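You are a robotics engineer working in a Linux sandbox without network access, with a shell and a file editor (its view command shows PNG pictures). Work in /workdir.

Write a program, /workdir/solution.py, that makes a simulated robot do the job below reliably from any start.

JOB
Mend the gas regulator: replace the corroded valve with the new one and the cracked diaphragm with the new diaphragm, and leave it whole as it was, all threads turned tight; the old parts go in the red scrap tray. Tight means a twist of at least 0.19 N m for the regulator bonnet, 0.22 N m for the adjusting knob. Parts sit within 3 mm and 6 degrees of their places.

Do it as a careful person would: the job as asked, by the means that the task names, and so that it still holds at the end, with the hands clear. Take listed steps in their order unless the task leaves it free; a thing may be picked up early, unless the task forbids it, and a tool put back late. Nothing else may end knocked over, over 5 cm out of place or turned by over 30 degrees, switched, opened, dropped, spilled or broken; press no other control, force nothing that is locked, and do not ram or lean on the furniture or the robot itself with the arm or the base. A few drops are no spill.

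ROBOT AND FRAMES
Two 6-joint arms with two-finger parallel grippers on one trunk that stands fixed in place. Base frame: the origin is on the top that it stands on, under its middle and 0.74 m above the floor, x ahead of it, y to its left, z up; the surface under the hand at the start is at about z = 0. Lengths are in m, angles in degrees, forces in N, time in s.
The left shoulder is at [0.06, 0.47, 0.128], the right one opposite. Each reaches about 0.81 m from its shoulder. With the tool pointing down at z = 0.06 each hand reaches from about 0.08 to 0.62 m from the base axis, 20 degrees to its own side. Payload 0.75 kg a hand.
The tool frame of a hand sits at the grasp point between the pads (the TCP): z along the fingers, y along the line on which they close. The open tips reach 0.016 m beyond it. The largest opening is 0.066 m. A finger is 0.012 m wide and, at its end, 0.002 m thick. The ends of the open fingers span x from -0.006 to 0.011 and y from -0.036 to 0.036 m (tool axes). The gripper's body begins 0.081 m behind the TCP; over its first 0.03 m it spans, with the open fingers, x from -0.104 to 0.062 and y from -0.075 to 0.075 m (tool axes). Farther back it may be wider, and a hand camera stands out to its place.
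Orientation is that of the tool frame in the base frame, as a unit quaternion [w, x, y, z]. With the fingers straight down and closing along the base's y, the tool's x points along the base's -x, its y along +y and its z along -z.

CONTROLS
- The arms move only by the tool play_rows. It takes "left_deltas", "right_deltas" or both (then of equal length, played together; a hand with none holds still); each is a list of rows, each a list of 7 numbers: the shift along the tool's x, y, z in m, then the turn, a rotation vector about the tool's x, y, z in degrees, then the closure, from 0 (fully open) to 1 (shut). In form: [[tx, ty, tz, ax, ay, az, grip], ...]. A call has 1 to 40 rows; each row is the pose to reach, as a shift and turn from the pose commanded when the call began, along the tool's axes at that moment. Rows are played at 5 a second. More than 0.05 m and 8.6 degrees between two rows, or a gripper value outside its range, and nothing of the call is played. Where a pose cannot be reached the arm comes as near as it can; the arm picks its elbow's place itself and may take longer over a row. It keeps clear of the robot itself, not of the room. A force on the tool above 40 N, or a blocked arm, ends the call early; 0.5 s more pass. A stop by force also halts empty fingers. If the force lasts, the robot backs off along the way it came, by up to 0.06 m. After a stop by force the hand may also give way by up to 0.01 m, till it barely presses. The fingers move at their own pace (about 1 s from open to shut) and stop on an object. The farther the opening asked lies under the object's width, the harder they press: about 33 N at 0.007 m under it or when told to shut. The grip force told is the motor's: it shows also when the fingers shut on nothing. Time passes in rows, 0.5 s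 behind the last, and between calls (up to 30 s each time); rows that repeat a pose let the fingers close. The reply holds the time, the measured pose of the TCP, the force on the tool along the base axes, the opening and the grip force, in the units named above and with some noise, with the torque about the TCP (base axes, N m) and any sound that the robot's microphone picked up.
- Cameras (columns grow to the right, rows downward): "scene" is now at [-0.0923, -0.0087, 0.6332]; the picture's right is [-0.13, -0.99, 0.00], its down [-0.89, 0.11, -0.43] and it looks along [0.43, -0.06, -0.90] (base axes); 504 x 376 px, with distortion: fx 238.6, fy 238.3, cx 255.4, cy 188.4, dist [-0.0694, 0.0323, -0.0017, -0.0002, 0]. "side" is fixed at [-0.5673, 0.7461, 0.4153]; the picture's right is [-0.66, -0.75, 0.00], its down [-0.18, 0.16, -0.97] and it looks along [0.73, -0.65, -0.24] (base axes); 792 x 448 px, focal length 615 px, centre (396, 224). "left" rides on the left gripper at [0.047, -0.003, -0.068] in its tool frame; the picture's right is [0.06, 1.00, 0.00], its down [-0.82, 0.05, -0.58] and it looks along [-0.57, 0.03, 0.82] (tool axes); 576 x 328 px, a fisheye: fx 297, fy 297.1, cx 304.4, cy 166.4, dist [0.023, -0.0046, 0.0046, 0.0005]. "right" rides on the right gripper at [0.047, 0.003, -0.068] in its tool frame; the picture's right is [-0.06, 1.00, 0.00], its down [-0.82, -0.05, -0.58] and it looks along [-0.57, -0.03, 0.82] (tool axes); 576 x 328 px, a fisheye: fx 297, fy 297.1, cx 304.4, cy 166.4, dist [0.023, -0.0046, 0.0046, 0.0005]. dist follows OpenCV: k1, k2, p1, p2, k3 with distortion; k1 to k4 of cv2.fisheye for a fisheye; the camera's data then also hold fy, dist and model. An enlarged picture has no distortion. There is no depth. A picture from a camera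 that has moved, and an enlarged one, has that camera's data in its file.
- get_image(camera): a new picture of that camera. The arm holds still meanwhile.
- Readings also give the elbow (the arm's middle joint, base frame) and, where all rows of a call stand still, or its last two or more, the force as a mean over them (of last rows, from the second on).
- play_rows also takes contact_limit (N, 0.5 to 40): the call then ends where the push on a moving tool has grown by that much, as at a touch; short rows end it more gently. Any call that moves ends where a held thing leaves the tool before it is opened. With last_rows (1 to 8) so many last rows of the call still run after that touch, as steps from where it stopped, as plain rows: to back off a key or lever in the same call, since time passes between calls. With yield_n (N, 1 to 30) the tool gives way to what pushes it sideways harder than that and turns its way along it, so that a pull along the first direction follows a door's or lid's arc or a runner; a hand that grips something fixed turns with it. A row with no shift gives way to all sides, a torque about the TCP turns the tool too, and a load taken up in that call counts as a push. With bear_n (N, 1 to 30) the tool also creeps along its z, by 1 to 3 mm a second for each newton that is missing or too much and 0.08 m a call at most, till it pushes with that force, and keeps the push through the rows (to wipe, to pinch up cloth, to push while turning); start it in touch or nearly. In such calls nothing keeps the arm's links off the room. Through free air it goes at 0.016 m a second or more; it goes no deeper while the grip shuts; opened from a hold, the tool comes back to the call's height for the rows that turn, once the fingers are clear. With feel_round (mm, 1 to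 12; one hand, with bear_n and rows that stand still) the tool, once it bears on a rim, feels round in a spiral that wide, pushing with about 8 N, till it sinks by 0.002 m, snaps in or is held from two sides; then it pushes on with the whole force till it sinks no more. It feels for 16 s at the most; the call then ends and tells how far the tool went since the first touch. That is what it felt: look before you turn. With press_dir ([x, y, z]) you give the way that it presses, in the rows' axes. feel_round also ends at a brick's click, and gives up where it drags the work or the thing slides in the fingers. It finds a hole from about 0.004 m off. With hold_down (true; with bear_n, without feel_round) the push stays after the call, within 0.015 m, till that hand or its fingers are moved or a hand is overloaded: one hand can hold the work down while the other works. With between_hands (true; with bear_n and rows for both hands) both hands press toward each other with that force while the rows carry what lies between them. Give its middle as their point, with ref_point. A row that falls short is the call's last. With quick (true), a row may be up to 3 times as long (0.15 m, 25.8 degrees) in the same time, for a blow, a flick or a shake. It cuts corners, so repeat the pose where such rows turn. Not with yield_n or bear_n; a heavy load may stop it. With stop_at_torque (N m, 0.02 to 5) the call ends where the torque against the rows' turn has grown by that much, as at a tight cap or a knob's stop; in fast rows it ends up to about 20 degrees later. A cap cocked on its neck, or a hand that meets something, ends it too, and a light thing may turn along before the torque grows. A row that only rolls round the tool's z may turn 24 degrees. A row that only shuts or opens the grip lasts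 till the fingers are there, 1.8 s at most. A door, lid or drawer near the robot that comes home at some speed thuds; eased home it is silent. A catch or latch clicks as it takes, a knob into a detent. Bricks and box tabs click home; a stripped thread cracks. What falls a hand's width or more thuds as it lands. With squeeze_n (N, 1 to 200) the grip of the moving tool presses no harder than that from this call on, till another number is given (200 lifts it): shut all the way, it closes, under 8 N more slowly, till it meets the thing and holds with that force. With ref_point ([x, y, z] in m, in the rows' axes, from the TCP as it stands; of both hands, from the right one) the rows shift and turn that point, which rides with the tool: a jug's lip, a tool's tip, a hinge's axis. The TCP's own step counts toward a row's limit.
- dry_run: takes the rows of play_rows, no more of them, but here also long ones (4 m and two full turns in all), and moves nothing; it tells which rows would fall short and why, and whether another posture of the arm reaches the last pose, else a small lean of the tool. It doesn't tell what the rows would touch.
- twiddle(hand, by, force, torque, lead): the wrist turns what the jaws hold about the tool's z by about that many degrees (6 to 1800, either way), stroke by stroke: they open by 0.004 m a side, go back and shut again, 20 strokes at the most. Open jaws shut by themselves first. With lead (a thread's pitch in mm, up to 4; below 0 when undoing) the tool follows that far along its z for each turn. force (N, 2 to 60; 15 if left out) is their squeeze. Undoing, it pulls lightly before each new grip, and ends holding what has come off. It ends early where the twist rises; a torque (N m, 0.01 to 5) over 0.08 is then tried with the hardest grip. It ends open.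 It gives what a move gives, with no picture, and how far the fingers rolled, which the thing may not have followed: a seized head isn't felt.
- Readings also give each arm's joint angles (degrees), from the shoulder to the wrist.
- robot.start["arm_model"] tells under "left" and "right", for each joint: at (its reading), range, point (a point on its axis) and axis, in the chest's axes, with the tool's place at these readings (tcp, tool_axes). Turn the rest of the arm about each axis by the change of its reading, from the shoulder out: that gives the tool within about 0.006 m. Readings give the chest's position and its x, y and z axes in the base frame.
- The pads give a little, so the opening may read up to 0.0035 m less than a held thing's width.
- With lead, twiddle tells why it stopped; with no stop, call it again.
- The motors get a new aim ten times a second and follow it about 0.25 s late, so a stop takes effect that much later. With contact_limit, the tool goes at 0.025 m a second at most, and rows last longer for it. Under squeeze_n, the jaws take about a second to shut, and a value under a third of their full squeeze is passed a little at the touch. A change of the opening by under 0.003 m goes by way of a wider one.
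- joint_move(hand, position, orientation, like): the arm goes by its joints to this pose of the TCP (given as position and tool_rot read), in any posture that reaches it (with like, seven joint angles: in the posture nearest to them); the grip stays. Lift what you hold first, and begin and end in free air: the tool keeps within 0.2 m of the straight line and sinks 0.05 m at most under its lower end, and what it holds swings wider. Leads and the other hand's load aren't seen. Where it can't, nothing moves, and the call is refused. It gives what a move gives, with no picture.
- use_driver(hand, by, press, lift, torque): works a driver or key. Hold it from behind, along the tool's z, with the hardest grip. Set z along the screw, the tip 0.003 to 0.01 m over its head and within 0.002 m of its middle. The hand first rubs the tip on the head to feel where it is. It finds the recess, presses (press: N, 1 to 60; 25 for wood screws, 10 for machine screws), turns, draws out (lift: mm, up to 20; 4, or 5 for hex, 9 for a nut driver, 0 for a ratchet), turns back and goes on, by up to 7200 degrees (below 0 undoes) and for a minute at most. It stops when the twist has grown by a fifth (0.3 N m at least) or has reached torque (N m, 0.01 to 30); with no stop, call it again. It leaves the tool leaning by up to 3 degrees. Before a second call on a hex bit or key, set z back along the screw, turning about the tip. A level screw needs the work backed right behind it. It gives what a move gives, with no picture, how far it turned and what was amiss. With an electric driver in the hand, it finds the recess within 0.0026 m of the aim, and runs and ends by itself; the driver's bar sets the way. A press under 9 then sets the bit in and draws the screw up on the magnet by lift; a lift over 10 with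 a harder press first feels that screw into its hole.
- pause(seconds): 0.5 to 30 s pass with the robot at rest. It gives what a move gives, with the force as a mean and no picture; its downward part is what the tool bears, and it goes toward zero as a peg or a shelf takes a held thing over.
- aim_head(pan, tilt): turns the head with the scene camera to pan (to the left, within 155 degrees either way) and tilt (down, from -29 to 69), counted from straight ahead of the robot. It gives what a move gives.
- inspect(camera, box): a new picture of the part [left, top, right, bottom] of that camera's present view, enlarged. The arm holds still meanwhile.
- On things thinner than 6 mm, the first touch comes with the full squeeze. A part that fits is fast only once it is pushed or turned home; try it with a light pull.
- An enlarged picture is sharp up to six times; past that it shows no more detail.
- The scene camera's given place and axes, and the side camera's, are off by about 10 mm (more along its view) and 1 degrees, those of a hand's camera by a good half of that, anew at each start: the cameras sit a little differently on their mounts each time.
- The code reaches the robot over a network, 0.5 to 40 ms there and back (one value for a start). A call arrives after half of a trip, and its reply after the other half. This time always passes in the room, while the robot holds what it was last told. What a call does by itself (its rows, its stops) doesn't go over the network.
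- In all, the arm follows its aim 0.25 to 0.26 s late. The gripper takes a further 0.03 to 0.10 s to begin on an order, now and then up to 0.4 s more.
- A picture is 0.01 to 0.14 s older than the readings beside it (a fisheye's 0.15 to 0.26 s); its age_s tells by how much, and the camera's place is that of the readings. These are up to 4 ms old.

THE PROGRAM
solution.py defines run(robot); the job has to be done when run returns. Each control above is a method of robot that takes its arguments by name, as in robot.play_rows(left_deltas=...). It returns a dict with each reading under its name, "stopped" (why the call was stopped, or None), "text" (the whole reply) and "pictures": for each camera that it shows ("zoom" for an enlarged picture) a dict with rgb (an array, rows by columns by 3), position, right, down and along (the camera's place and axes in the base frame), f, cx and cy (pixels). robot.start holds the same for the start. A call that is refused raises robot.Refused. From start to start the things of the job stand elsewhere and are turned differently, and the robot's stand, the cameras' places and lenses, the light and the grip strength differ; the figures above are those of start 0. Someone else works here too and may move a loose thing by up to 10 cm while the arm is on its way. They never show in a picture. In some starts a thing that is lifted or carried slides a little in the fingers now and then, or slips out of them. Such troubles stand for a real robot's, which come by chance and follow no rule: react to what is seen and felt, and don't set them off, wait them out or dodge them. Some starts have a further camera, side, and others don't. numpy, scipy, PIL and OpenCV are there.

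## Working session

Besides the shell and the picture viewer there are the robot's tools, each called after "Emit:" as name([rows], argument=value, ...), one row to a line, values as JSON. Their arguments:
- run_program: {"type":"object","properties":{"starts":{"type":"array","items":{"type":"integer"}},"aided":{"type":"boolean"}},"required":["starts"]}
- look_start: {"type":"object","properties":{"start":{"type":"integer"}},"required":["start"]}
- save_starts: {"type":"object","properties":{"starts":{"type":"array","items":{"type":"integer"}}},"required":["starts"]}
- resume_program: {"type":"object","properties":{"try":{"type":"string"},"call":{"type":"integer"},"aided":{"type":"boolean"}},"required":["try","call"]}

Start 0 reads:
time: 0.0
left_position: [0.3371, 0.105, 0.2313]
left_tool_rot: [-0.007, 0.003, 1.0, 0.009]
left_contact_force: [-0.8, 0.2, -0.3]
left_ft_torque: [0.04, -0.02, 0.0]
left_width: 0.066
left_gripper_force: 0.1
left_joint angles: [52.8, 21.7, 0.0, 59.4, 0.1, 100.1, 52.4]
left_elbow: [0.1601, 0.3379, 0.3849]
right_position: [0.3059, -0.1771, 0.2963]
right_tool_rot: [-0.007, 0.002, 1.0, -0.007]
right_contact_force: [0.9, 0.4, 0.0]
right_ft_torque: [0.01, 0.0, 0.02]
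right_width: 0.066
right_gripper_force: 0.2
right_joint angles: [49.9, 7.1, 0.0, 67.9, 0.1, 106.1, 50.1]
right_elbow: [0.1221, -0.3961, 0.418]
chest position: [-0.0001, 0.0001, 0.1278]
chest axes: [[1.0, 0.0004, 0.0], [-0.0004, 1.0, 0.0], [0.0, 0.0, 1.0]]
head pan, tilt: [-7.3, 64.2]
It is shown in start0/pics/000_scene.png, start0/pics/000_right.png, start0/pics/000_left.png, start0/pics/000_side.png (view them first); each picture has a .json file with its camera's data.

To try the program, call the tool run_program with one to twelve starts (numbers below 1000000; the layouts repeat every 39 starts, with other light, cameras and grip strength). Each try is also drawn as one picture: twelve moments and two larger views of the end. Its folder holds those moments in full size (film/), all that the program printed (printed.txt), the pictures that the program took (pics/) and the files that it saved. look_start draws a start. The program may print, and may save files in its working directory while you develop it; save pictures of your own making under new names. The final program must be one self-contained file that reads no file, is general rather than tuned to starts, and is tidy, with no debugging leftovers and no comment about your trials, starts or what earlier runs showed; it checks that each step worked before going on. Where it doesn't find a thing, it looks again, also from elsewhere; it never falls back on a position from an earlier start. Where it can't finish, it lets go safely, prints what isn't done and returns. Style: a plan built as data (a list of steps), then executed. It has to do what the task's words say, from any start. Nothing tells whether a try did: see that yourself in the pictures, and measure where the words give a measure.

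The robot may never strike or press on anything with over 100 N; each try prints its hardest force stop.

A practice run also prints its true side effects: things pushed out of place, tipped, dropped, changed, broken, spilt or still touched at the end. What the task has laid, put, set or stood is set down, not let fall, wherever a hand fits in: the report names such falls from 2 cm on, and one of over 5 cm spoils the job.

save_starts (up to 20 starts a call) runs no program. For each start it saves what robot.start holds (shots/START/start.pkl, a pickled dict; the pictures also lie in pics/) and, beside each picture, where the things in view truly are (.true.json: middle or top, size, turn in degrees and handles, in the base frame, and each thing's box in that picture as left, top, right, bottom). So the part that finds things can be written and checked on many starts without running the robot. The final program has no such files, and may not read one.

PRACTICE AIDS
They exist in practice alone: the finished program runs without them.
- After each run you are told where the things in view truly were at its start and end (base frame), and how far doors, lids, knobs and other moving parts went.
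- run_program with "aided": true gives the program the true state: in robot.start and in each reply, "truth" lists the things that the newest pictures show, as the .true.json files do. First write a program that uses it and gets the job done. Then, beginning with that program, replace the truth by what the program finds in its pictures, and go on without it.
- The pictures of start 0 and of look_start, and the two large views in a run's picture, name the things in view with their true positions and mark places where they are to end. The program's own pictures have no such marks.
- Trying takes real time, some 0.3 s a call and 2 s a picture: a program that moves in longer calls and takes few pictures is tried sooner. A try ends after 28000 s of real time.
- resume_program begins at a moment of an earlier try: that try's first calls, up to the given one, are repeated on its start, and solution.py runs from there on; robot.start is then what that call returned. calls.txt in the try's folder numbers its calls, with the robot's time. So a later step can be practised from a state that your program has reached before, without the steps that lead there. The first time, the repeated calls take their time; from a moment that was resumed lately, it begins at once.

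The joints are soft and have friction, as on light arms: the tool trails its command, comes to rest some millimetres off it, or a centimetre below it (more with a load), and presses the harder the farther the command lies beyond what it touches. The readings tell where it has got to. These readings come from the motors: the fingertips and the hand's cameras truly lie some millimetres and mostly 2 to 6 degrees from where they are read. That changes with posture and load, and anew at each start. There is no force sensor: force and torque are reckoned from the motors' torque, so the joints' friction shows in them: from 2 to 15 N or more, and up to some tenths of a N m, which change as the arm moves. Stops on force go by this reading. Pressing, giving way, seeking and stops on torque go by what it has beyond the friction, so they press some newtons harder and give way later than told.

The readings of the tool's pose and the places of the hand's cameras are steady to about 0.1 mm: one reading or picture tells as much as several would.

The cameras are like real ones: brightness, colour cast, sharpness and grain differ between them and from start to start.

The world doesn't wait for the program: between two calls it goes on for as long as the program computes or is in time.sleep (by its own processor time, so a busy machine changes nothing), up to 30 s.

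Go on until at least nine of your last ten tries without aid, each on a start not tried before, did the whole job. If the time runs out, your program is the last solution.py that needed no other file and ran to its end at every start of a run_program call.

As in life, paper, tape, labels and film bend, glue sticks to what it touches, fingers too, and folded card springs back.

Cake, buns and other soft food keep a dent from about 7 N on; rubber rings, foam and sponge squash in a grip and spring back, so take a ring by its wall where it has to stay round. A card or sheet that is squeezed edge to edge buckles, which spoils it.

```bash
cd /workdir; ls -laR . | head -50; for f in start0/pics/*.json; do echo $f; cat $f; echo; done; nproc; free -g; python3 -V; pip list 2>/dev/null
```

```text
.:
total 16
drwxr-xr-x  4 agent agent 4096 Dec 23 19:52 .
drwxr-xr-x 22 root  root  4096 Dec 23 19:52 ..
drwxr-xr-x  2 agent agent 4096 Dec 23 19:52 pics
drwxr-xr-x  3 agent agent 4096 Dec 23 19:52 start0

./pics:
total 8
drwxr-xr-x 2 agent agent 4096 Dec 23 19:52 .
drwxr-xr-x 4 agent agent 4096 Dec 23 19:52 ..

./start0:
total 12
drwxr-xr-x 3 agent agent 4096 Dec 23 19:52 .
drwxr-xr-x 4 agent agent 4096 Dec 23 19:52 ..
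drwxr-xr-x 2 agent agent 4096 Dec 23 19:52 pics

./start0/pics:
total 1284
drwxr-xr-x 2 agent agent   4096 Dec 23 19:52 .
drwxr-xr-x 3 agent agent   4096 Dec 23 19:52 ..
-rw-r--r-- 1 agent agent    272 Jan  1  1970 000_left.json
-rw-r--r-- 1 agent agent 259847 Jan  1  1970 000_left.png
-rw-r--r-- 1 agent agent    273 Jan  1  1970 000_right.json
-rw-r--r-- 1 agent agent 269843 Jan  1  1970 000_right.png
-rw-r--r-- 1 agent agent    279 Jan  1  1970 000_scene.json
-rw-r--r-- 1 agent agent 303634 Jan  1  1970 000_scene.png
-rw-r--r-- 1 agent agent    200 Jan  1  1970 000_side.json
-rw-r--r-- 1 agent agent 448810 Jan  1  1970 000_side.png
start0/pics/000_left.json
{"position": [0.2915, 0.1015, 0.3005], "right": [-0.0558, 0.9983, 0.0192], "down": [0.8245, 0.0351, 0.5647], "along": [0.5631, 0.0474, -0.825], "f": 297.0, "cx": 304.4, "cy": 166.4, "fy": 297.1, "dist": [0.023, -0.0046, 0.0046, 0.0005], "model": "fisheye", "age_s": 0.221}
start0/pics/000_right.json
{"position": [0.2588, -0.1743, 0.3647], "right": [0.061, 0.998, -0.0124], "down": [0.824, -0.0433, 0.5649], "along": [0.5633, -0.0447, -0.8251], "f": 297.0, "cx": 304.4, "cy": 166.4, "fy": 297.1, "dist": [0.023, -0.0046, 0.0046, 0.0005], "model": "fisheye", "age_s": 0.191}
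start0/pics/000_scene.json
{"position": [-0.0923, -0.0087, 0.6332], "right": [-0.1266, -0.992, 0.0], "down": [-0.8932, 0.114, -0.4349], "along": [0.4314, -0.0551, -0.9005], "f": 238.6, "cx": 255.4, "cy": 188.4, "fy": 238.3, "dist": [-0.0694, 0.0323, -0.0017, -0.0002, 0], "model": "radial", "age_s": 0.025}
start0/pics/000_side.json
{"position": [-0.5673, 0.7461, 0.4153], "right": [-0.6639, -0.7478, 0.0], "down": [-0.1762, 0.1564, -0.9718], "along": [0.7267, -0.6452, -0.2356], "f": 615.4, "cx": 396.0, "cy": 224.0, "age_s": 0.043}
2
               total        used        free      shared  buff/cache   available
Mem:               3           0           3           0           0           3
Swap:              0           0           0
Python 3.13.15
```

View /workdir/start0/pics/000_scene.png

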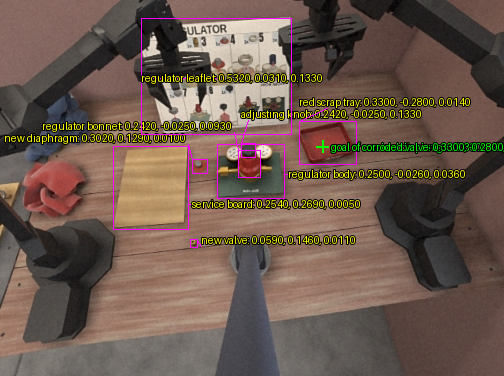

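View /workdir/start0/pics/000_right.png

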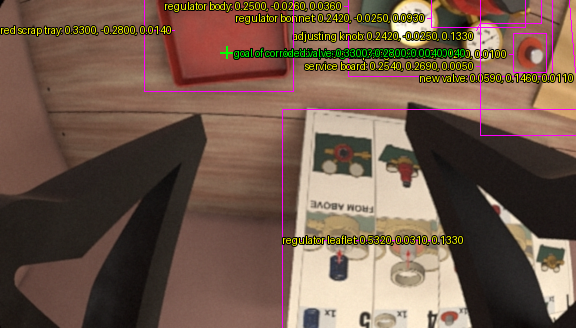

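View /workdir/start0/pics/000_left.png

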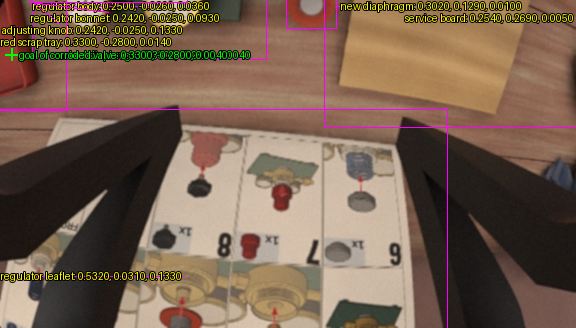

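View /workdir/start0/pics/000_side.png

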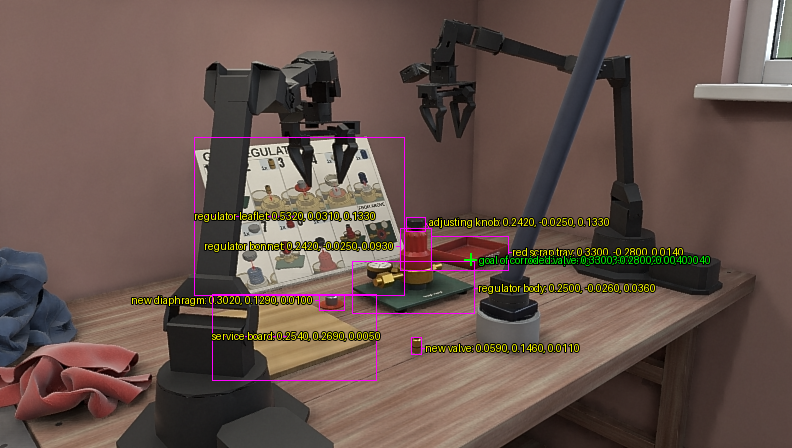

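Emit:
save_starts(starts=[0,1,2,3,4,5,6,7,8,9,10,11,12,13,14,15,16,17,18,19])

```text
shots/0: start.pkl, pics/000_scene.true.json, pics/000_right.true.json, pics/000_left.true.json, pics/000_side.true.json
shots/1: start.pkl, pics/000_scene.true.json, pics/000_right.true.json, pics/000_left.true.json, pics/000_side.true.json
shots/2: start.pkl, pics/000_scene.true.json, pics/000_right.true.json, pics/000_left.true.json, pics/000_side.true.json
shots/3: start.pkl, pics/000_scene.true.json, pics/000_right.true.json, pics/000_left.true.json, pics/000_side.true.json
shots/4: start.pkl, pics/000_scene.true.json, pics/000_right.true.json, pics/000_left.true.json, pics/000_side.true.json
shots/5: start.pkl, pics/000_scene.true.json, pics/000_right.true.json, pics/000_left.true.json, pics/000_side.true.json
shots/6: start.pkl, pics/000_scene.true.json, pics/000_right.true.json, pics/000_left.true.json, pics/000_side.true.json
shots/7: start.pkl, pics/000_scene.true.json, pics/000_right.true.json, pics/000_left.true.json, pics/000_side.true.json
shots/8: start.pkl, pics/000_scene.true.json, pics/000_right.true.json, pics/000_left.true.json, pics/000_side.true.json
shots/9: start.pkl, pics/000_scene.true.json, pics/000_right.true.json, pics/000_left.true.json, pics/000_side.true.json
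shots/10: start.pkl, pics/000_scene.true.json, pics/000_right.true.json, pics/000_left.true.json, pics/000_side.true.json
shots/11: start.pkl, pics/000_scene.true.json, pics/000_right.true.json, pics/000_left.true.json, pics/000_side.true.json
shots/12: start.pkl, pics/000_scene.true.json, pics/000_right.true.json, pics/000_left.true.json, pics/000_side.true.json
shots/13: start.pkl, pics/000_scene.true.json, pics/000_right.true.json, pics/000_left.true.json, pics/000_side.true.json
shots/14: start.pkl, pics/000_scene.true.json, pics/000_right.true.json, pics/000_left.true.json, pics/000_side.true.json
shots/15: start.pkl, pics/000_scene.true.json, pics/000_right.true.json, pics/000_left.true.json, pics/000_side.true.json
shots/16: start.pkl, pics/000_scene.true.json, pics/000_right.true.json, pics/000_left.true.json, pics/000_side.true.json
shots/17: start.pkl, pics/000_scene.true.json, pics/000_right.true.json, pics/000_left.true.json, pics/000_side.true.json
shots/18: start.pkl, pics/000_scene.true.json, pics/000_right.true.json, pics/000_left.true.json, pics/000_side.true.json
shots/19: start.pkl, pics/000_scene.true.json, pics/000_right.true.json, pics/000_left.true.json, pics/000_side.true.json
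```

```bash
cd /workdir; ls shots shots/0 shots/0/pics; cat shots/0/pics/*scene.true.json; python3 -c "
import pickle,numpy,scipy,cv2,PIL
print(numpy.__version__,scipy.__version__,cv2.__version__,PIL.__version__)
d=pickle.load(open('shots/0/start.pkl','rb'))
for k,v in d.items():
    if k=='pictures':
        for c,p in v.items(): print(c,{a:(b if a!='rgb' else b.shape) for a,b in p.items()})
    else: print(k,repr(v)[:3000])
"; python3 -c "import torch" ; python3 -c "import sklearn"; python3 -c "import mujoco"; which gcc g++ cc
```

```text
shots:
0
1
10
11
12
13
14
15
16
17
18
19
2
3
4
5
6
7
8
9

shots/0:
pics
start.pkl

shots/0/pics:
000_left.json
000_left.png
000_left.true.json
000_right.json
000_right.png
000_right.true.json
000_scene.json
000_scene.png
000_scene.true.json
000_side.json
000_side.png
000_side.true.json
{"time_s": 0.0, "things": [{"name": "regulator body", "centre": [0.25, -0.026, 0.036], "size": [0.19, 0.145, 0.072], "yaw": -94.0, "tilt": 0, "foot_top_z": [0.0, 0.072], "box": [217, 144, 284, 198]}, {"name": "new valve", "centre": [0.059, 0.146, 0.011], "size": [0.014, 0.014, 0.022], "yaw": 126.0, "tilt": 0, "foot_top_z": [0.0, 0.022], "box": [190, 239, 197, 247]}, {"name": "new diaphragm", "centre": [0.302, 0.129, 0.01], "size": [0.046, 0.046, 0.019], "yaw": 146.0, "tilt": 0, "foot_top_z": [0.0, 0.019], "box": [192, 159, 207, 173]}, {"name": "regulator bonnet", "centre": [0.242, -0.025, 0.093], "size": [0.06, 0.06, 0.069], "yaw": -94.0, "tilt": 0, "foot_top_z": [0.059, 0.128], "box": [238, 150, 260, 177]}, {"name": "adjusting knob", "centre": [0.242, -0.025, 0.133], "size": [0.036, 0.036, 0.032], "yaw": -94.0, "tilt": 0, "foot_top_z": [0.117, 0.149], "box": [241, 143, 255, 157]}, {"name": "scrap tray", "top": [0.33, -0.28, 0.004], "size": [0.144, 0.114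], "yaw": -83.0}, {"name": "regulator leaflet", "centre": [0.532, 0.031, 0.133], "size": [0.42, 0.193, 0.265], "yaw": -92.0, "tilt": 0, "foot_top_z": [0.0, 0.265], "box": [141, 18, 291, 134]}, {"name": "service board", "centre": [0.254, 0.269, 0.005], "size": [0.2, 0.26, 0.009], "yaw": -92.0, "tilt": 0, "foot_top_z": [0.0, 0.009], "box": [113, 146, 188, 229]}, {"name": "red scrap tray", "centre": [0.33, -0.28, 0.014], "size": [0.15, 0.12, 0.028], "yaw": -83.0, "tilt": 0, "foot_top_z": [0.0, 0.028], "box": [299, 121, 356, 164]}]}2.3.5 1.16.1 4.12.0 12.3.0
stopped None
text 'time: 0.0\nleft_position: [0.3371, 0.105, 0.2313]\nleft_tool_rot: [-0.007, 0.003, 1.0, 0.009]\nleft_contact_force: [-0.8, 0.2, -0.3]\nleft_ft_torque: [0.04, -0.02, 0.0]\nleft_width: 0.066\nleft_gripper_force: 0.1\nleft_joint angles: [52.8, 21.7, 0.0, 59.4, 0.1, 100.1, 52.4]\nleft_elbow: [0.1601, 0.3379, 0.3849]\nright_position: [0.3059, -0.1771, 0.2963]\nright_tool_rot: [-0.007, 0.002, 1.0, -0.007]\nright_contact_force: [0.9, 0.4, 0.0]\nright_ft_torque: [0.01, 0.0, 0.02]\nright_width: 0.066\nright_gripper_force: 0.2\nright_joint angles: [49.9, 7.1, 0.0, 67.9, 0.1, 106.1, 50.1]\nright_elbow: [0.1221, -0.3961, 0.418]\nchest position: [-0.0001, 0.0001, 0.1278]\nchest axes: [[1.0, 0.0004, 0.0], [-0.0004, 1.0, 0.0], [0.0, 0.0, 1.0]]\nhead pan, tilt: [-7.3, 64.2]'
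time 0.0
left_position [0.3371, 0.105, 0.2313]
left_tool_rot [-0.007, 0.003, 1.0, 0.009]
left_contact_force [-0.8, 0.2, -0.3]
left_ft_torque [0.04, -0.02, 0.0]
left_width 0.066
left_gripper_force 0.1
left_joint angles [52.8, 21.7, 0.0, 59.4, 0.1, 100.1, 52.4]
left_elbow [0.1601, 0.3379, 0.3849]
right_position [0.3059, -0.1771, 0.2963]
right_tool_rot [-0.007, 0.002, 1.0, -0.007]
right_contact_force [0.9, 0.4, 0.0]
right_ft_torque [0.01, 0.0, 0.02]
right_width 0.066
right_gripper_force 0.2
right_joint angles [49.9, 7.1, 0.0, 67.9, 0.1, 106.1, 50.1]
right_elbow [0.1221, -0.3961, 0.418]
chest position [-0.0001, 0.0001, 0.1278]
chest axes [[1.0, 0.0004, 0.0], [-0.0004, 1.0, 0.0], [0.0, 0.0, 1.0]]
head pan, tilt [-7.3, 64.2]
scene {'position': array([-0.0923, -0.0087,  0.6332]), 'right': array([-0.1266, -0.992 ,  0.    ]), 'down': array([-0.8932,  0.114 , -0.4349]), 'along': array([ 0.4314, -0.0551, -0.9005]), 'f': 238.6, 'cx': 255.4, 'cy': 188.4, 'fy': 238.3, 'dist': array([-0.0694,  0.0323, -0.0017, -0.0002,  0.    ]), 'model': 'radial', 'age_s': 0.025, 'rgb': (376, 504, 3)}
right {'position': array([ 0.2588, -0.1743,  0.3647]), 'right': array([ 0.061 ,  0.998 , -0.0124]), 'down': array([ 0.824 , -0.0433,  0.5649]), 'along': array([ 0.5633, -0.0447, -0.8251]), 'f': 297.0, 'cx': 304.4, 'cy': 166.4, 'fy': 297.1, 'dist': array([ 0.023 , -0.0046,  0.0046,  0.0005]), 'model': 'fisheye', 'age_s': 0.191, 'rgb': (328, 576, 3)}
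left {'position': array([0.2915, 0.1015, 0.3005]), 'right': array([-0.0558,  0.9983,  0.0192]), 'down': array([0.8245, 0.0351, 0.5647]), 'along': array([ 0.5631,  0.0474, -0.825 ]), 'f': 297.0, 'cx': 304.4, 'cy': 166.4, 'fy': 297.1, 'dist': array([ 0.023 , -0.0046,  0.0046,  0.0005]), 'model': 'fisheye', 'age_s': 0.221, 'rgb': (328, 576, 3)}
side {'position': array([-0.5673,  0.7461,  0.4153]), 'right': array([-0.6639, -0.7478,  0.    ]), 'down': array([-0.1762,  0.1564, -0.9718]), 'along': array([ 0.7267, -0.6452, -0.2356]), 'f': 615.4, 'cx': 396.0, 'cy': 224.0, 'age_s': 0.043, 'rgb': (448, 792, 3)}
arm_model {'left': {'at': [52.77, 21.71, 0.0, 59.45, 0.08, 100.11, 52.39], 'range': [[-175.0, 175.0], [-104.0, 70.0], [0.0, 0.0], [2.0, 178.0], [-175.0, 175.0], [-105.0, 126.0], [-175.0, 175.0]], 'point': [[0.06, 0.47, -0.048], [0.06, 0.47, 0.0], [0.06, 0.47, 0.0], [0.1606, 0.3376, 0.2567], [0.2802, 0.1802, 0.2875], [0.3399, 0.1016, 0.3028], [0.3384, 0.1033, 0.1981]], 'axis': [[0.0, 0.0, -1.0], [0.7962, 0.605, 0.0], [0.0, 0.0, 0.0], [0.7962, 0.605, 0.0], [-0.5978, 0.7868, -0.1537], [0.7964, 0.6048, -0.0014], [0.0144, -0.0167, 0.9998]], 'slides': [False, False, False, False, False, False, False], 'tcp': [0.3371, 0.1049, 0.1032], 'tool_axes': [[-0.9999, 0.0059, 0.0138], [0.0061, 0.9998, 0.0166], [-0.0137, 0.0167, -0.9998]]}, 'right': {'at': [49.95, 7.1, 0.0, 67.88, 0.13, 106.13, 50.12], 'range': [[-175.0, 175.0], [-104.0, 70.0], [0.0, 0.0], [2.0, 178.0], [-175.0, 175.0], [-105.0, 126.0], [-175.0, 175.0]], 'point': [[0.06, -0.47, -0.048], [0.06, -0.47, 0.0], [0.06, -0.47, 0.0], [0.1219, -0.3964, 0.2904], [0.2462, -0.2485, 0.3422], [0.3084, -0.1746, 0.3681], [0.3069, -0.176, 0.2634]], 'axis': [[0.0, 0.0, 1.0], [-0.7654, 0.6435, 0.0], [0.0, 0.0, 0.0], [-0.7654, 0.6435, 0.0], [0.6215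, 0.7393, 0.2591], [-0.7658, 0.6431, 0.0022], [-0.0141, -0.0134, -0.9998]], 'slides': [False, False, False, False, False, False, False], 'tcp': [0.3056, -0.1773, 0.1684], 'tool_axes': [[-0.9999, 0.0033, 0.0133], [0.0032, 0.9999, -0.0135], [-0.0133, -0.0134, -0.9998]]}}Traceback (most recent call last):
  File "<string>", line 1, in <module>
    import torch
ModuleNotFoundError: No module named 'torch'
Traceback (most recent call last):
  File "<string>", line 1, in <module>
    import sklearn
ModuleNotFoundError: No module named 'sklearn'
which: no gcc in (/usr/local/sbin:/usr/local/bin:/usr/sbin:/usr/bin:/sbin:/bin)
which: no g++ in (/usr/local/sbin:/usr/local/bin:/usr/sbin:/usr/bin:/sbin:/bin)
which: no cc in (/usr/local/sbin:/usr/local/bin:/usr/sbin:/usr/bin:/sbin:/bin)
```

```bash
cd /workdir; cat > /tmp/a.py <<'E'
import json,pickle,numpy as np
from PIL import Image
ims=[]
for s in range(20):
    t={}
    import glob
    for f in glob.glob(f'shots/{s}/pics/*.true.json'):
        for x in json.load(open(f))['things']: t[x['name']]=x
    d=pickle.load(open(f'shots/{s}/start.pkl','rb'))
    print(s, ' | '.join(f"{n.split()[-1][:5]} {(t[n].get('centre'))} {t[n]['yaw']:.0f}" for n in ['regulator bonnet','regulator body','new valve','new diaphragm','red scrap tray','service board','regulator leaflet'] if n in t), 'side' in d['pictures'], [n for n in t if n not in ['regulator bonnet','regulator body','new valve','new diaphragm','red scrap tray','service board','regulator leaflet','adjusting knob','scrap tray']])
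    ims.append(d['pictures']['scene']['rgb'])
print([i.shape for i in ims])
W=np.vstack([np.hstack([np.array(Image.fromarray(i).resize((504,376))) for i in ims[r*4:r*4+4]]) for r in range(3)])
Image.fromarray(W).save('pics/m1.png')
E
python3 /tmp/a.py
```

```text
0 bonne [0.242, -0.025, 0.093] -94 | body [0.25, -0.026, 0.036] -94 | valve [0.059, 0.146, 0.011] 126 | diaph [0.302, 0.129, 0.01] 146 | tray [0.33, -0.28, 0.014] -83 | board [0.254, 0.269, 0.005] -92 | leafl [0.532, 0.031, 0.133] -92 True []
1 bonne [0.242, 0.002, 0.093] -94 | body [0.249, 0.001, 0.036] -94 | valve [0.275, 0.214, 0.02] 150 | diaph [0.255, 0.281, 0.019] -62 | tray [0.257, -0.26, 0.014] -120 | board [0.265, 0.27, 0.005] -89 | leafl [0.544, -0.012, 0.133] -88 True ['red towel']
2 bonne [0.232, -0.015, 0.093] -70 | body [0.239, -0.013, 0.036] -70 | valve [0.147, 0.236, 0.02] 143 | diaph [0.328, 0.166, 0.019] 112 | tray [0.25, -0.303, 0.014] -75 | board [0.276, 0.264, 0.005] -89 | leafl [0.543, -0.124, 0.133] -90 True []
3 bonne [0.166, -0.018, 0.093] -88 | body [0.173, -0.018, 0.036] -88 | valve [0.284, -0.079, 0.011] -74 | diaph [0.091, 0.22, 0.015] 102 | tray [0.28, -0.263, 0.014] -61 | board [0.237, 0.25, 0.005] -88 | leafl [0.535, 0.066, 0.133] -94 True []
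4 bonne [0.27, 0.014, 0.093] -94 | body [0.277, 0.013, 0.036] -94 | valve [0.169, -0.118, 0.011] 80 | diaph [0.279, 0.228, 0.019] -178 | tray [0.263, -0.288, 0.014] -69 | board [0.269, 0.266, 0.005] -100 | leafl [0.545, -0.001, 0.133] -90 True []
5 bonne [0.239, -0.06, 0.093] -84 | body [0.246, -0.059, 0.036] -84 | valve [0.243, 0.337, 0.02] -126 | diaph [0.414, -0.029, 0.01] -102 | tray [0.4, -0.264, 0.014] -93 | board [0.34, 0.236, 0.005] -98 | leafl [0.629, -0.008, 0.133] -95 True []
6 bonne [0.234, -0.019, 0.093] -82 | body [0.241, -0.018, 0.036] -82 | valve [0.147, 0.218, 0.011] 155 | diaph [0.139, 0.148, 0.01] 65 | tray [0.444, -0.285, 0.014] -86 | board [0.386, 0.22, 0.005] -96 | leafl [0.642, -0.024, 0.133] -90 True []
7 bonne [0.152, -0.029, 0.093] -78 | body [0.159, -0.028, 0.036] -78 | valve [0.071, 0.295, 0.011] -78 | diaph [0.185, 0.256, 0.019] -107 | tray [0.264, -0.261, 0.014] -93 | board [0.264, 0.222, 0.005] -89 | leafl [0.531, 0.032, 0.133] -87 True []
8 bonne [0.298, -0.076, 0.093] -101 | body [0.306, -0.077, 0.036] -101 | valve [0.203, 0.12, 0.02] 21 | diaph [0.217, 0.305, 0.019] 127 | tray [0.368, -0.313, 0.014] -76 | board [0.326, 0.211, 0.005] -90 | leafl [0.587, -0.067, 0.133] -93 True []
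9 bonne [0.228, -0.009, 0.093] -124 | body [0.234, -0.013, 0.036] -124 | valve [0.279, 0.288, 0.02] -152 | diaph [0.11, 0.171, 0.01] 7 | tray [0.414, -0.261, 0.014] -108 | board [0.376, 0.263, 0.005] -84 | leafl [0.64, 0.015, 0.133] -93 True []
10 bonne [0.242, 0.004, 0.093] -122 | body [0.249, 0.0, 0.036] -122 | valve [0.257, 0.187, 0.02] 154 | diaph [0.441, 0.027, 0.01] -150 | tray [0.451, -0.27, 0.014] -90 | board [0.351, 0.259, 0.005] -101 | leafl [0.637, -0.058, 0.133] -92 True []
11 bonne [0.242, -0.129, 0.093] -100 | body [0.25, -0.13, 0.036] -100 | valve [0.109, 0.181, 0.011] 40 | diaph [0.23, 0.019, 0.01] -2 | tray [0.268, -0.368, 0.014] -84 | board [0.281, 0.191, 0.005] -94 | leafl [0.544, -0.156, 0.133] -89 True ['red towel', 'blue t-shirt', 'bent rod', 'rod board']
12 bonne [0.237, -0.032, 0.093] -111 | body [0.244, -0.034, 0.036] -111 | valve [0.289, 0.173, 0.02] 161 | diaph [0.342, 0.204, 0.019] -92 | tray [0.395, -0.289, 0.014] -95 | board [0.318, 0.277, 0.005] -82 | leafl [0.627, -0.024, 0.133] -92 True []
13 bonne [0.334, -0.08, 0.093] -108 | body [0.342, -0.082, 0.036] -108 | valve [0.202, -0.102, 0.011] -38 | diaph [0.304, 0.08, 0.015] 177 | tray [0.343, -0.336, 0.014] -107 | board [0.284, 0.199, 0.005] -96 | leafl [0.574, -0.117, 0.133] -94 True []
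14 bonne [0.289, -0.051, 0.093] -87 | body [0.296, -0.051, 0.036] -87 | valve [0.351, 0.213, 0.02] 146 | diaph [0.128, 0.231, 0.01] 45 | tray [0.437, -0.266, 0.014] -65 | board [0.388, 0.209, 0.005] -87 | leafl [0.638, -0.001, 0.133] -90 True []
15 bonne [0.404, -0.029, 0.093] -57 | body [0.41, -0.025, 0.036] -57 | valve [0.192, -0.013, 0.011] 149 | diaph [0.133, 0.21, 0.01] -159 | tray [0.447, -0.263, 0.014] -84 | board [0.373, 0.224, 0.005] -87 | leafl [0.651, 0.06, 0.133] -90 True []
16 bonne [0.164, -0.004, 0.093] -99 | body [0.172, -0.005, 0.036] -99 | valve [0.305, 0.011, 0.011] 146 | diaph [0.245, 0.272, 0.019] -100 | tray [0.278, -0.267, 0.014] -117 | board [0.273, 0.293, 0.005] -75 | leafl [0.548, -0.04, 0.133] -91 True []
17 bonne [0.243, -0.012, 0.093] -146 | body [0.247, -0.018, 0.036] -146 | valve [0.086, 0.251, 0.011] 104 | diaph [0.175, 0.278, 0.019] 68 | tray [0.25, -0.293, 0.014] -67 | board [0.243, 0.229, 0.005] -91 | leafl [0.539, 0.0, 0.133] -92 True []
18 bonne [0.176, -0.063, 0.093] -114 | body [0.183, -0.066, 0.036] -114 | valve [0.32, 0.1, 0.007] 171 | diaph [0.167, 0.275, 0.01] 40 | tray [0.306, -0.328, 0.014] -103 | board [0.327, 0.223, 0.005] -100 | leafl [0.594, -0.117, 0.133] -88 True []
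19 bonne [0.209, 0.008, 0.093] -84 | body [0.216, 0.009, 0.036] -84 | valve [0.218, 0.321, 0.011] 41 | diaph [0.413, -0.021, 0.01] 59 | tray [0.386, -0.225, 0.014] -126 | board [0.369, 0.272, 0.005] -84 | leafl [0.648, -0.037, 0.133] -91 True []
[(376, 504, 3), (376, 504, 3), (376, 504, 3), (376, 504, 3), (376, 504, 3), (376, 504, 3), (376, 504, 3), (376, 504, 3), (376, 504, 3), (376, 504, 3), (376, 504, 3), (376, 504, 3), (376, 504, 3), (376, 504, 3), (376, 504, 3), (376, 504, 3), (376, 504, 3), (376, 504, 3), (376, 504, 3), (376, 504, 3)]
```

View /workdir/pics/m1.png

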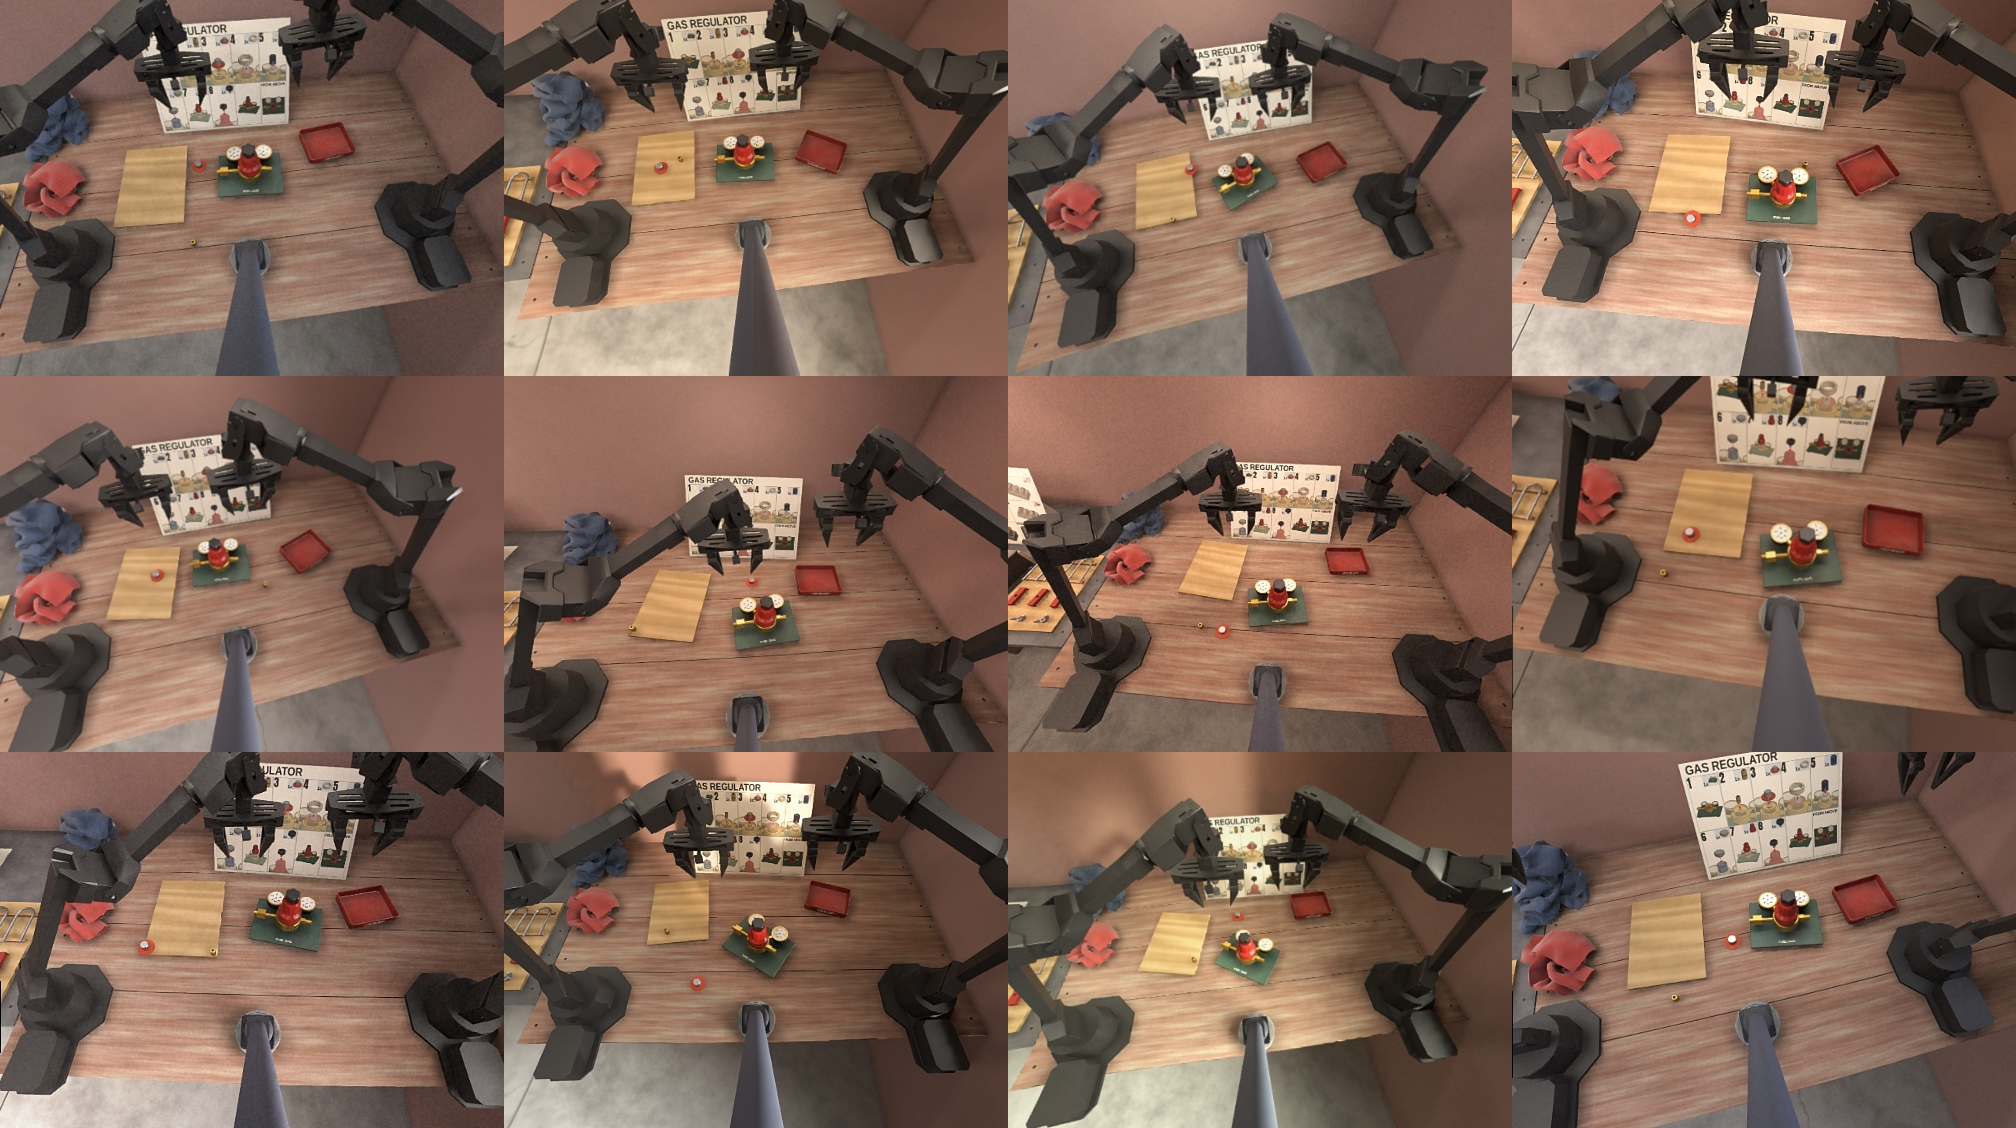

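```bash
cd /workdir; cat > solution.py <<'E'
import json
def run(robot):
    T={t['name']:t for t in robot.start['truth']} if isinstance(robot.start['truth'],list) else None
    print(type(robot.start['truth']), str(robot.start['truth'])[:1500])
    print([m for m in dir(robot) if not m.startswith('_')])
    for box in ([160,0,335,130],[165,15,255,80],[245,5,335,70],[175,65,265,130],[245,55,335,120],[230,130,320,200],[205,178,235,200],[152,235,180,256]):
        r=robot.inspect(camera='scene',box=box)
        p=r['pictures']['zoom']
        print({k:(v.shape if k=='rgb' else v) for k,v in p.items()}, r.keys())
    print(r['text'])
E
```

```text
(no output)
```

Emit:
run_program(starts=[11], aided=true)

```text
start 11: the program ran to its end; ended at 0 s after 8 calls; force stops 0; side effects: none; picture: runs/002_start11/film.png
truly, at the start (base frame, m): regulator body middle [0.25, -0.13, 0.036], turned -100.0 degrees; new valve middle [0.109, 0.181, 0.011], turned 40.0 degrees; new diaphragm middle [0.23, 0.019, 0.01], turned -2.0 degrees; regulator bonnet middle [0.242, -0.129, 0.093], turned -100.0 degrees; adjusting knob middle [0.242, -0.129, 0.133], turned -100.0 degrees; scrap tray top [0.268, -0.368, 0.004], turned -84.0 degrees; red towel middle [0.277, 0.47, 0.02], its own corners [[0.239, 0.465, 0.001], [0.199, 0.4, 0.022], [0.226, 0.426, 0.032], [0.307, 0.592, 0.001]], 25% lying open; blue t-shirt middle [0.536, 0.523, 0.044], its own corners (two of the hem, then the upper outer ends) [[0.526, 0.618, 0.005], [0.554, 0.513, 0.002], [0.406, 0.603, 0.012], [0.595, 0.593, 0.001]], the middle of its top edge [0.504, 0.413, 0.004], 12% lying open; bent rod middle [0.225, 0.632, 0.022], turned -88.0 degrees; red scrap tray middle [0.268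, -0.368, 0.014], turned -84.0 degrees; bent rod middle [0.225, 0.714, 0.022], turned -92.0 degrees; service board middle [0.281, 0.191, 0.005], turned -94.0 degrees; rod board middle [0.151, 0.714, 0.01], turned -90.0 degrees; regulator leaflet middle [0.544, -0.156, 0.133], turned -89.0 degrees
truly, at the end (base frame, m): regulator body middle [0.25, -0.13, 0.036], turned -100.0 degrees; new valve middle [0.109, 0.181, 0.011], turned 40.0 degrees; new diaphragm middle [0.23, 0.019, 0.01], turned -2.0 degrees; regulator bonnet middle [0.242, -0.129, 0.093], turned -100.0 degrees; adjusting knob middle [0.242, -0.129, 0.133], turned -100.0 degrees; scrap tray top [0.268, -0.368, 0.004], turned -84.0 degrees; red towel middle [0.277, 0.47, 0.02], its own corners [[0.239, 0.465, 0.001], [0.199, 0.4, 0.022], [0.226, 0.426, 0.032], [0.307, 0.592, 0.001]], 25% lying open; blue t-shirt middle [0.536, 0.523, 0.044], its own corners (two of the hem, then the upper outer ends) [[0.526, 0.618, 0.005], [0.554, 0.513, 0.002], [0.406, 0.603, 0.012], [0.595, 0.593, 0.001]], the middle of its top edge [0.504, 0.413, 0.004], 12% lying open; bent rod middle [0.225, 0.632, 0.022], turned -88.0 degrees; red scrap tray middle [0.268, -0.368, 0.014], turned -84.0 degrees; bent rod middle [0.225, 0.714, 0.022], turned -92.0 degrees; service board middle [0.281, 0.191, 0.005], turned -94.0 degrees; rod board middle [0.151, 0.714, 0.01], turned -90.0 degrees; regulator leaflet middle [0.544, -0.156, 0.133], turned -89.0 degrees
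 -0.9719,  0.    ]), 'down': array([-0.8786,  0.213 , -0.4274]), 'along': array([ 0.4153, -0.1007, -0.9041]), 'f': 1460.2, 'cx': 506.2, 'cy': 972.0, 'age_s': 0.02, 'rgb': (376, 504, 3)} dict_keys(['stopped', 'text', '5.45 times; it has an f, cx and cy of its own', 'truth', 'pictures'])
{'position': array([-0.0944, -0.0159,  0.6327]), 'right': array([-0.2356, -0.9719,  0.    ]), 'down': array([-0.8786,  0.213 , -0.4274]), 'along': array([ 0.4153, -0.1007, -0.9041]), 'f': 1458.9, 'cx': 58.0, 'cy': 1027.8, 'age_s': 0.03, 'rgb': (376, 504, 3)} dict_keys(['stopped', 'text', '5.45 times; it has an f, cx and cy of its own', 'truth', 'pictures'])
{'position': array([-0.0944, -0.0159,  0.6327]), 'right': array([-0.2356, -0.9719,  0.    ]), 'down': array([-0.8786,  0.213 , -0.4274]), 'along': array([ 0.4153, -0.1007, -0.9041]), 'f': 1475.0, 'cx': 450.2, 'cy': 695.1, 'age_s': 0.04, 'rgb': (376, 504, 3)} dict_keys(['stopped', 'text', '5.51 times; it has an f, cx and cy of its own', 'truth', 'pictures'])
{'position': array([-0.0944, -0.0159,  0.6327]), 'right': array([-0.2356, -0.9719,  0.    ]), 'down': array([-0.8786,  0.213 , -0.4274]), 'along': array([ 0.4153, -0.1007, -0.9041]), 'f': 1473.6, 'cx': 57.6, 'cy': 751.0, 'age_s': 0.04, 'rgb': (376, 504, 3)} dict_keys(['stopped', 'text', '5.50 times; it has an f, cx and cy of its own', 'truth', 'pictures'])
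{'position': array([-0.0944, -0.0159,  0.6327]), 'right': array([-0.2356, -0.9719,  0.    ]), 'down': array([-0.8786,  0.213 , -0.4274]), 'along': array([ 0.4153, -0.1007, -0.9041]), 'f': 1431.1, 'cx': 146.0, 'cy': 313.9, 'age_s': 0.027, 'rgb': (376, 504, 3)} dict_keys(['stopped', 'text', '5.34 times; it has an f, cx and cy of its own', 'truth', 'pictures'])
{'position': array([-0.0944, -0.0159,  0.6327]), 'right': array([-0.2356, -0.9719,  0.    ]), 'down': array([-0.8786,  0.213 , -0.4274]), 'along': array([ 0.4153, -0.1007, -0.9041]), 'f': 4070.2, 'cx': 791.0, 'cy': 178.5, 'age_s': 0.037, 'rgb': (376, 504, 3)} dict_keys(['stopped', 'text', '15.20 times; it has an f, cx and cy of its own', 'truth', 'pictures'])
{'position': array([-0.0944, -0.0159,  0.6327]), 'right': array([-0.2356, -0.9719,  0.    ]), 'down': array([-0.8786,  0.213 , -0.4274]), 'along': array([ 0.4153, -0.1007, -0.9041]), 'f': 4070.2, 'cx': 1626.7, 'cy': -692.3, 'age_s': 0.047, 'rgb': (376, 504, 3)} dict_keys(['stopped', 'text', '15.20 times; it has an f, cx and cy of its own', 'truth', 'pictures'])
15.20 times; it has an f, cx and cy of its own
```

```bash
cd /workdir; ls runs/002_start11 runs/002_start11/pics; head -c 2500 runs/002_start11/printed.txt; cat runs/002_start11/calls.txt; cat > mont.py <<'E'
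import sys,numpy as np
from PIL import Image, ImageDraw
def mont(files,out,cols=3,scale=1.0,label=True):
    ims=[Image.open(f).convert('RGB') if isinstance(f,str) else Image.fromarray(f) for f in files]
    ims=[i.resize((int(i.width*scale),int(i.height*scale)),Image.LANCZOS) for i in ims]
    w=max(i.width for i in ims);h=max(i.height for i in ims)
    rows=(len(ims)+cols-1)//cols
    M=Image.new('RGB',(w*cols,h*rows))
    for k,i in enumerate(ims):
        if label and isinstance(files[k],str): ImageDraw.Draw(i).text((3,3),files[k].split('/')[-1],fill=(0,255,0))
        M.paste(i,((k%cols)*w,(k//cols)*h))
    M.save(out)
if __name__=='__main__':
    mont(sys.argv[4:],sys.argv[1],int(sys.argv[2]),float(sys.argv[3]))
E
python3 mont.py pics/m.png 3 1.2 runs/002_start11/pics/00[2-8]*zoom.png
```

```text
runs/002_start11:
calls.txt
film
film.png
pics
printed.txt
solution.py

runs/002_start11/pics:
000_left.json
000_left.png
000_right.json
000_right.png
000_scene.json
000_scene.png
000_side.json
000_side.png
001_zoom.json
001_zoom.png
002_zoom.json
002_zoom.png
003_zoom.json
003_zoom.png
004_zoom.json
004_zoom.png
005_zoom.json
005_zoom.png
006_zoom.json
006_zoom.png
007_zoom.json
007_zoom.png
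008_zoom.json
008_zoom.png
<class 'list'> [{'name': 'regulator body', 'centre': [0.25, -0.13, 0.036], 'size': [0.19, 0.145, 0.072], 'yaw': -100.0, 'tilt': 0, 'foot_top_z': [0.0, 0.072]}, {'name': 'new valve', 'centre': [0.109, 0.181, 0.011], 'size': [0.014, 0.014, 0.022], 'yaw': 40.0, 'tilt': 0, 'foot_top_z': [0.0, 0.022]}, {'name': 'new diaphragm', 'centre': [0.23, 0.019, 0.01], 'size': [0.046, 0.046, 0.019], 'yaw': -2.0, 'tilt': 0, 'foot_top_z': [0.0, 0.019]}, {'name': 'regulator bonnet', 'centre': [0.242, -0.129, 0.093], 'size': [0.06, 0.06, 0.069], 'yaw': -100.0, 'tilt': 0, 'foot_top_z': [0.059, 0.128]}, {'name': 'adjusting knob', 'centre': [0.242, -0.129, 0.133], 'size': [0.036, 0.036, 0.032], 'yaw': -100.0, 'tilt': 0, 'foot_top_z': [0.117, 0.149]}, {'name': 'scrap tray', 'top': [0.268, -0.368, 0.004], 'size': [0.144, 0.114], 'yaw': -84.0}, {'name': 'red towel', 'centre': [0.277, 0.47, 0.02], 'corners': [[0.183, 0.419, 0.015], [0.317, 0.396, 0.012], [0.372, 0.552, 0.015], [0.24, 0.545, 0.008]], 'top_z': 0.057, 'own_corners': [[0.239, 0.465, 0.001], [0.199, 0.4, 0.022], [0.226, 0.426, 0.032], [0.307, 0.592, 0.001]], 'lies_open': 0.25}, {'name': 'blue t-shirt', 'centre': [0.536, 0.523, 0.044], 'corners': [[0.388, 0.587, 0.007], [0.435, 0.438, 0.002], [0.611, 0.46, 0.061], [0.607, 0.614, 0.003]], 'top_z': 0.144, 'own_corners': [[0.526, 0.618, 0.005], [0.554, 0.513, 0.002], [0.406, 0.603, 0.012], [0.595, 0.593, 0.001]], 'lies_open': 0.12, 'neck': [0.504, 0.413, 0.004]}, {'name': 'bent rod', 'centre': [0.225, 0.632, 
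['Refused', 'start']
{'position': array([-0.0944, -0.0159,  0.6327]), 'right': array([-0.2356, -0.9719,  0.    ]), 'down': array([-0.8786,  0.213 , -0.4274]), 'along': array([ 0.4153, -0.1007, -0.9041]), 'f': 744.8, 'cx': 274.5, 'cy': 539.3, 'age_s': 0.02, 'rgb': (376, 504, 3)} dict_keys(['stopped', 'text', '2.78 times; it has an f, cx and cy of its own', 'truth', 'pictures'])
{'position': array([-0.0944, -0.0159,  0.6327]), 'right': array([-0.2356, -0.9719,  0.    ]), 'down': array([-0.8786,  0.213 , -0.4274]), 'along': array([ 0.4153, -0.1007, -0.9041]), 'f': 1460.2, 'cx': 506.2, 'cy': 972.0, 'age_s': 0.02, 'rgb': (376, 504, 3)} dict_keys(['stopped', 'text', '5.45 times; it has an f, cx and cy of its own', 'truth', 'pictures'])
{'position': array([-0.0944, -0.0159,  0.6327]), 'right': array([-0.2356, -0.9719,  0.    ]), 'down': array([-0.8786,  0.213 , -0.4274]), 'along': array([ 0.4153, -0.1007, -0.9041]), 'f': 1458.9, 'cx': 58.0, 'cy': 1027.8, 'age_s': 0.03, 'rgb': 1 0.0 s inspect
2 0.0 s inspect
3 0.0 s inspect
4 0.1 s inspect
5 0.1 s inspect
6 0.1 s inspect
7 0.1 s inspect
8 0.1 s inspect
```

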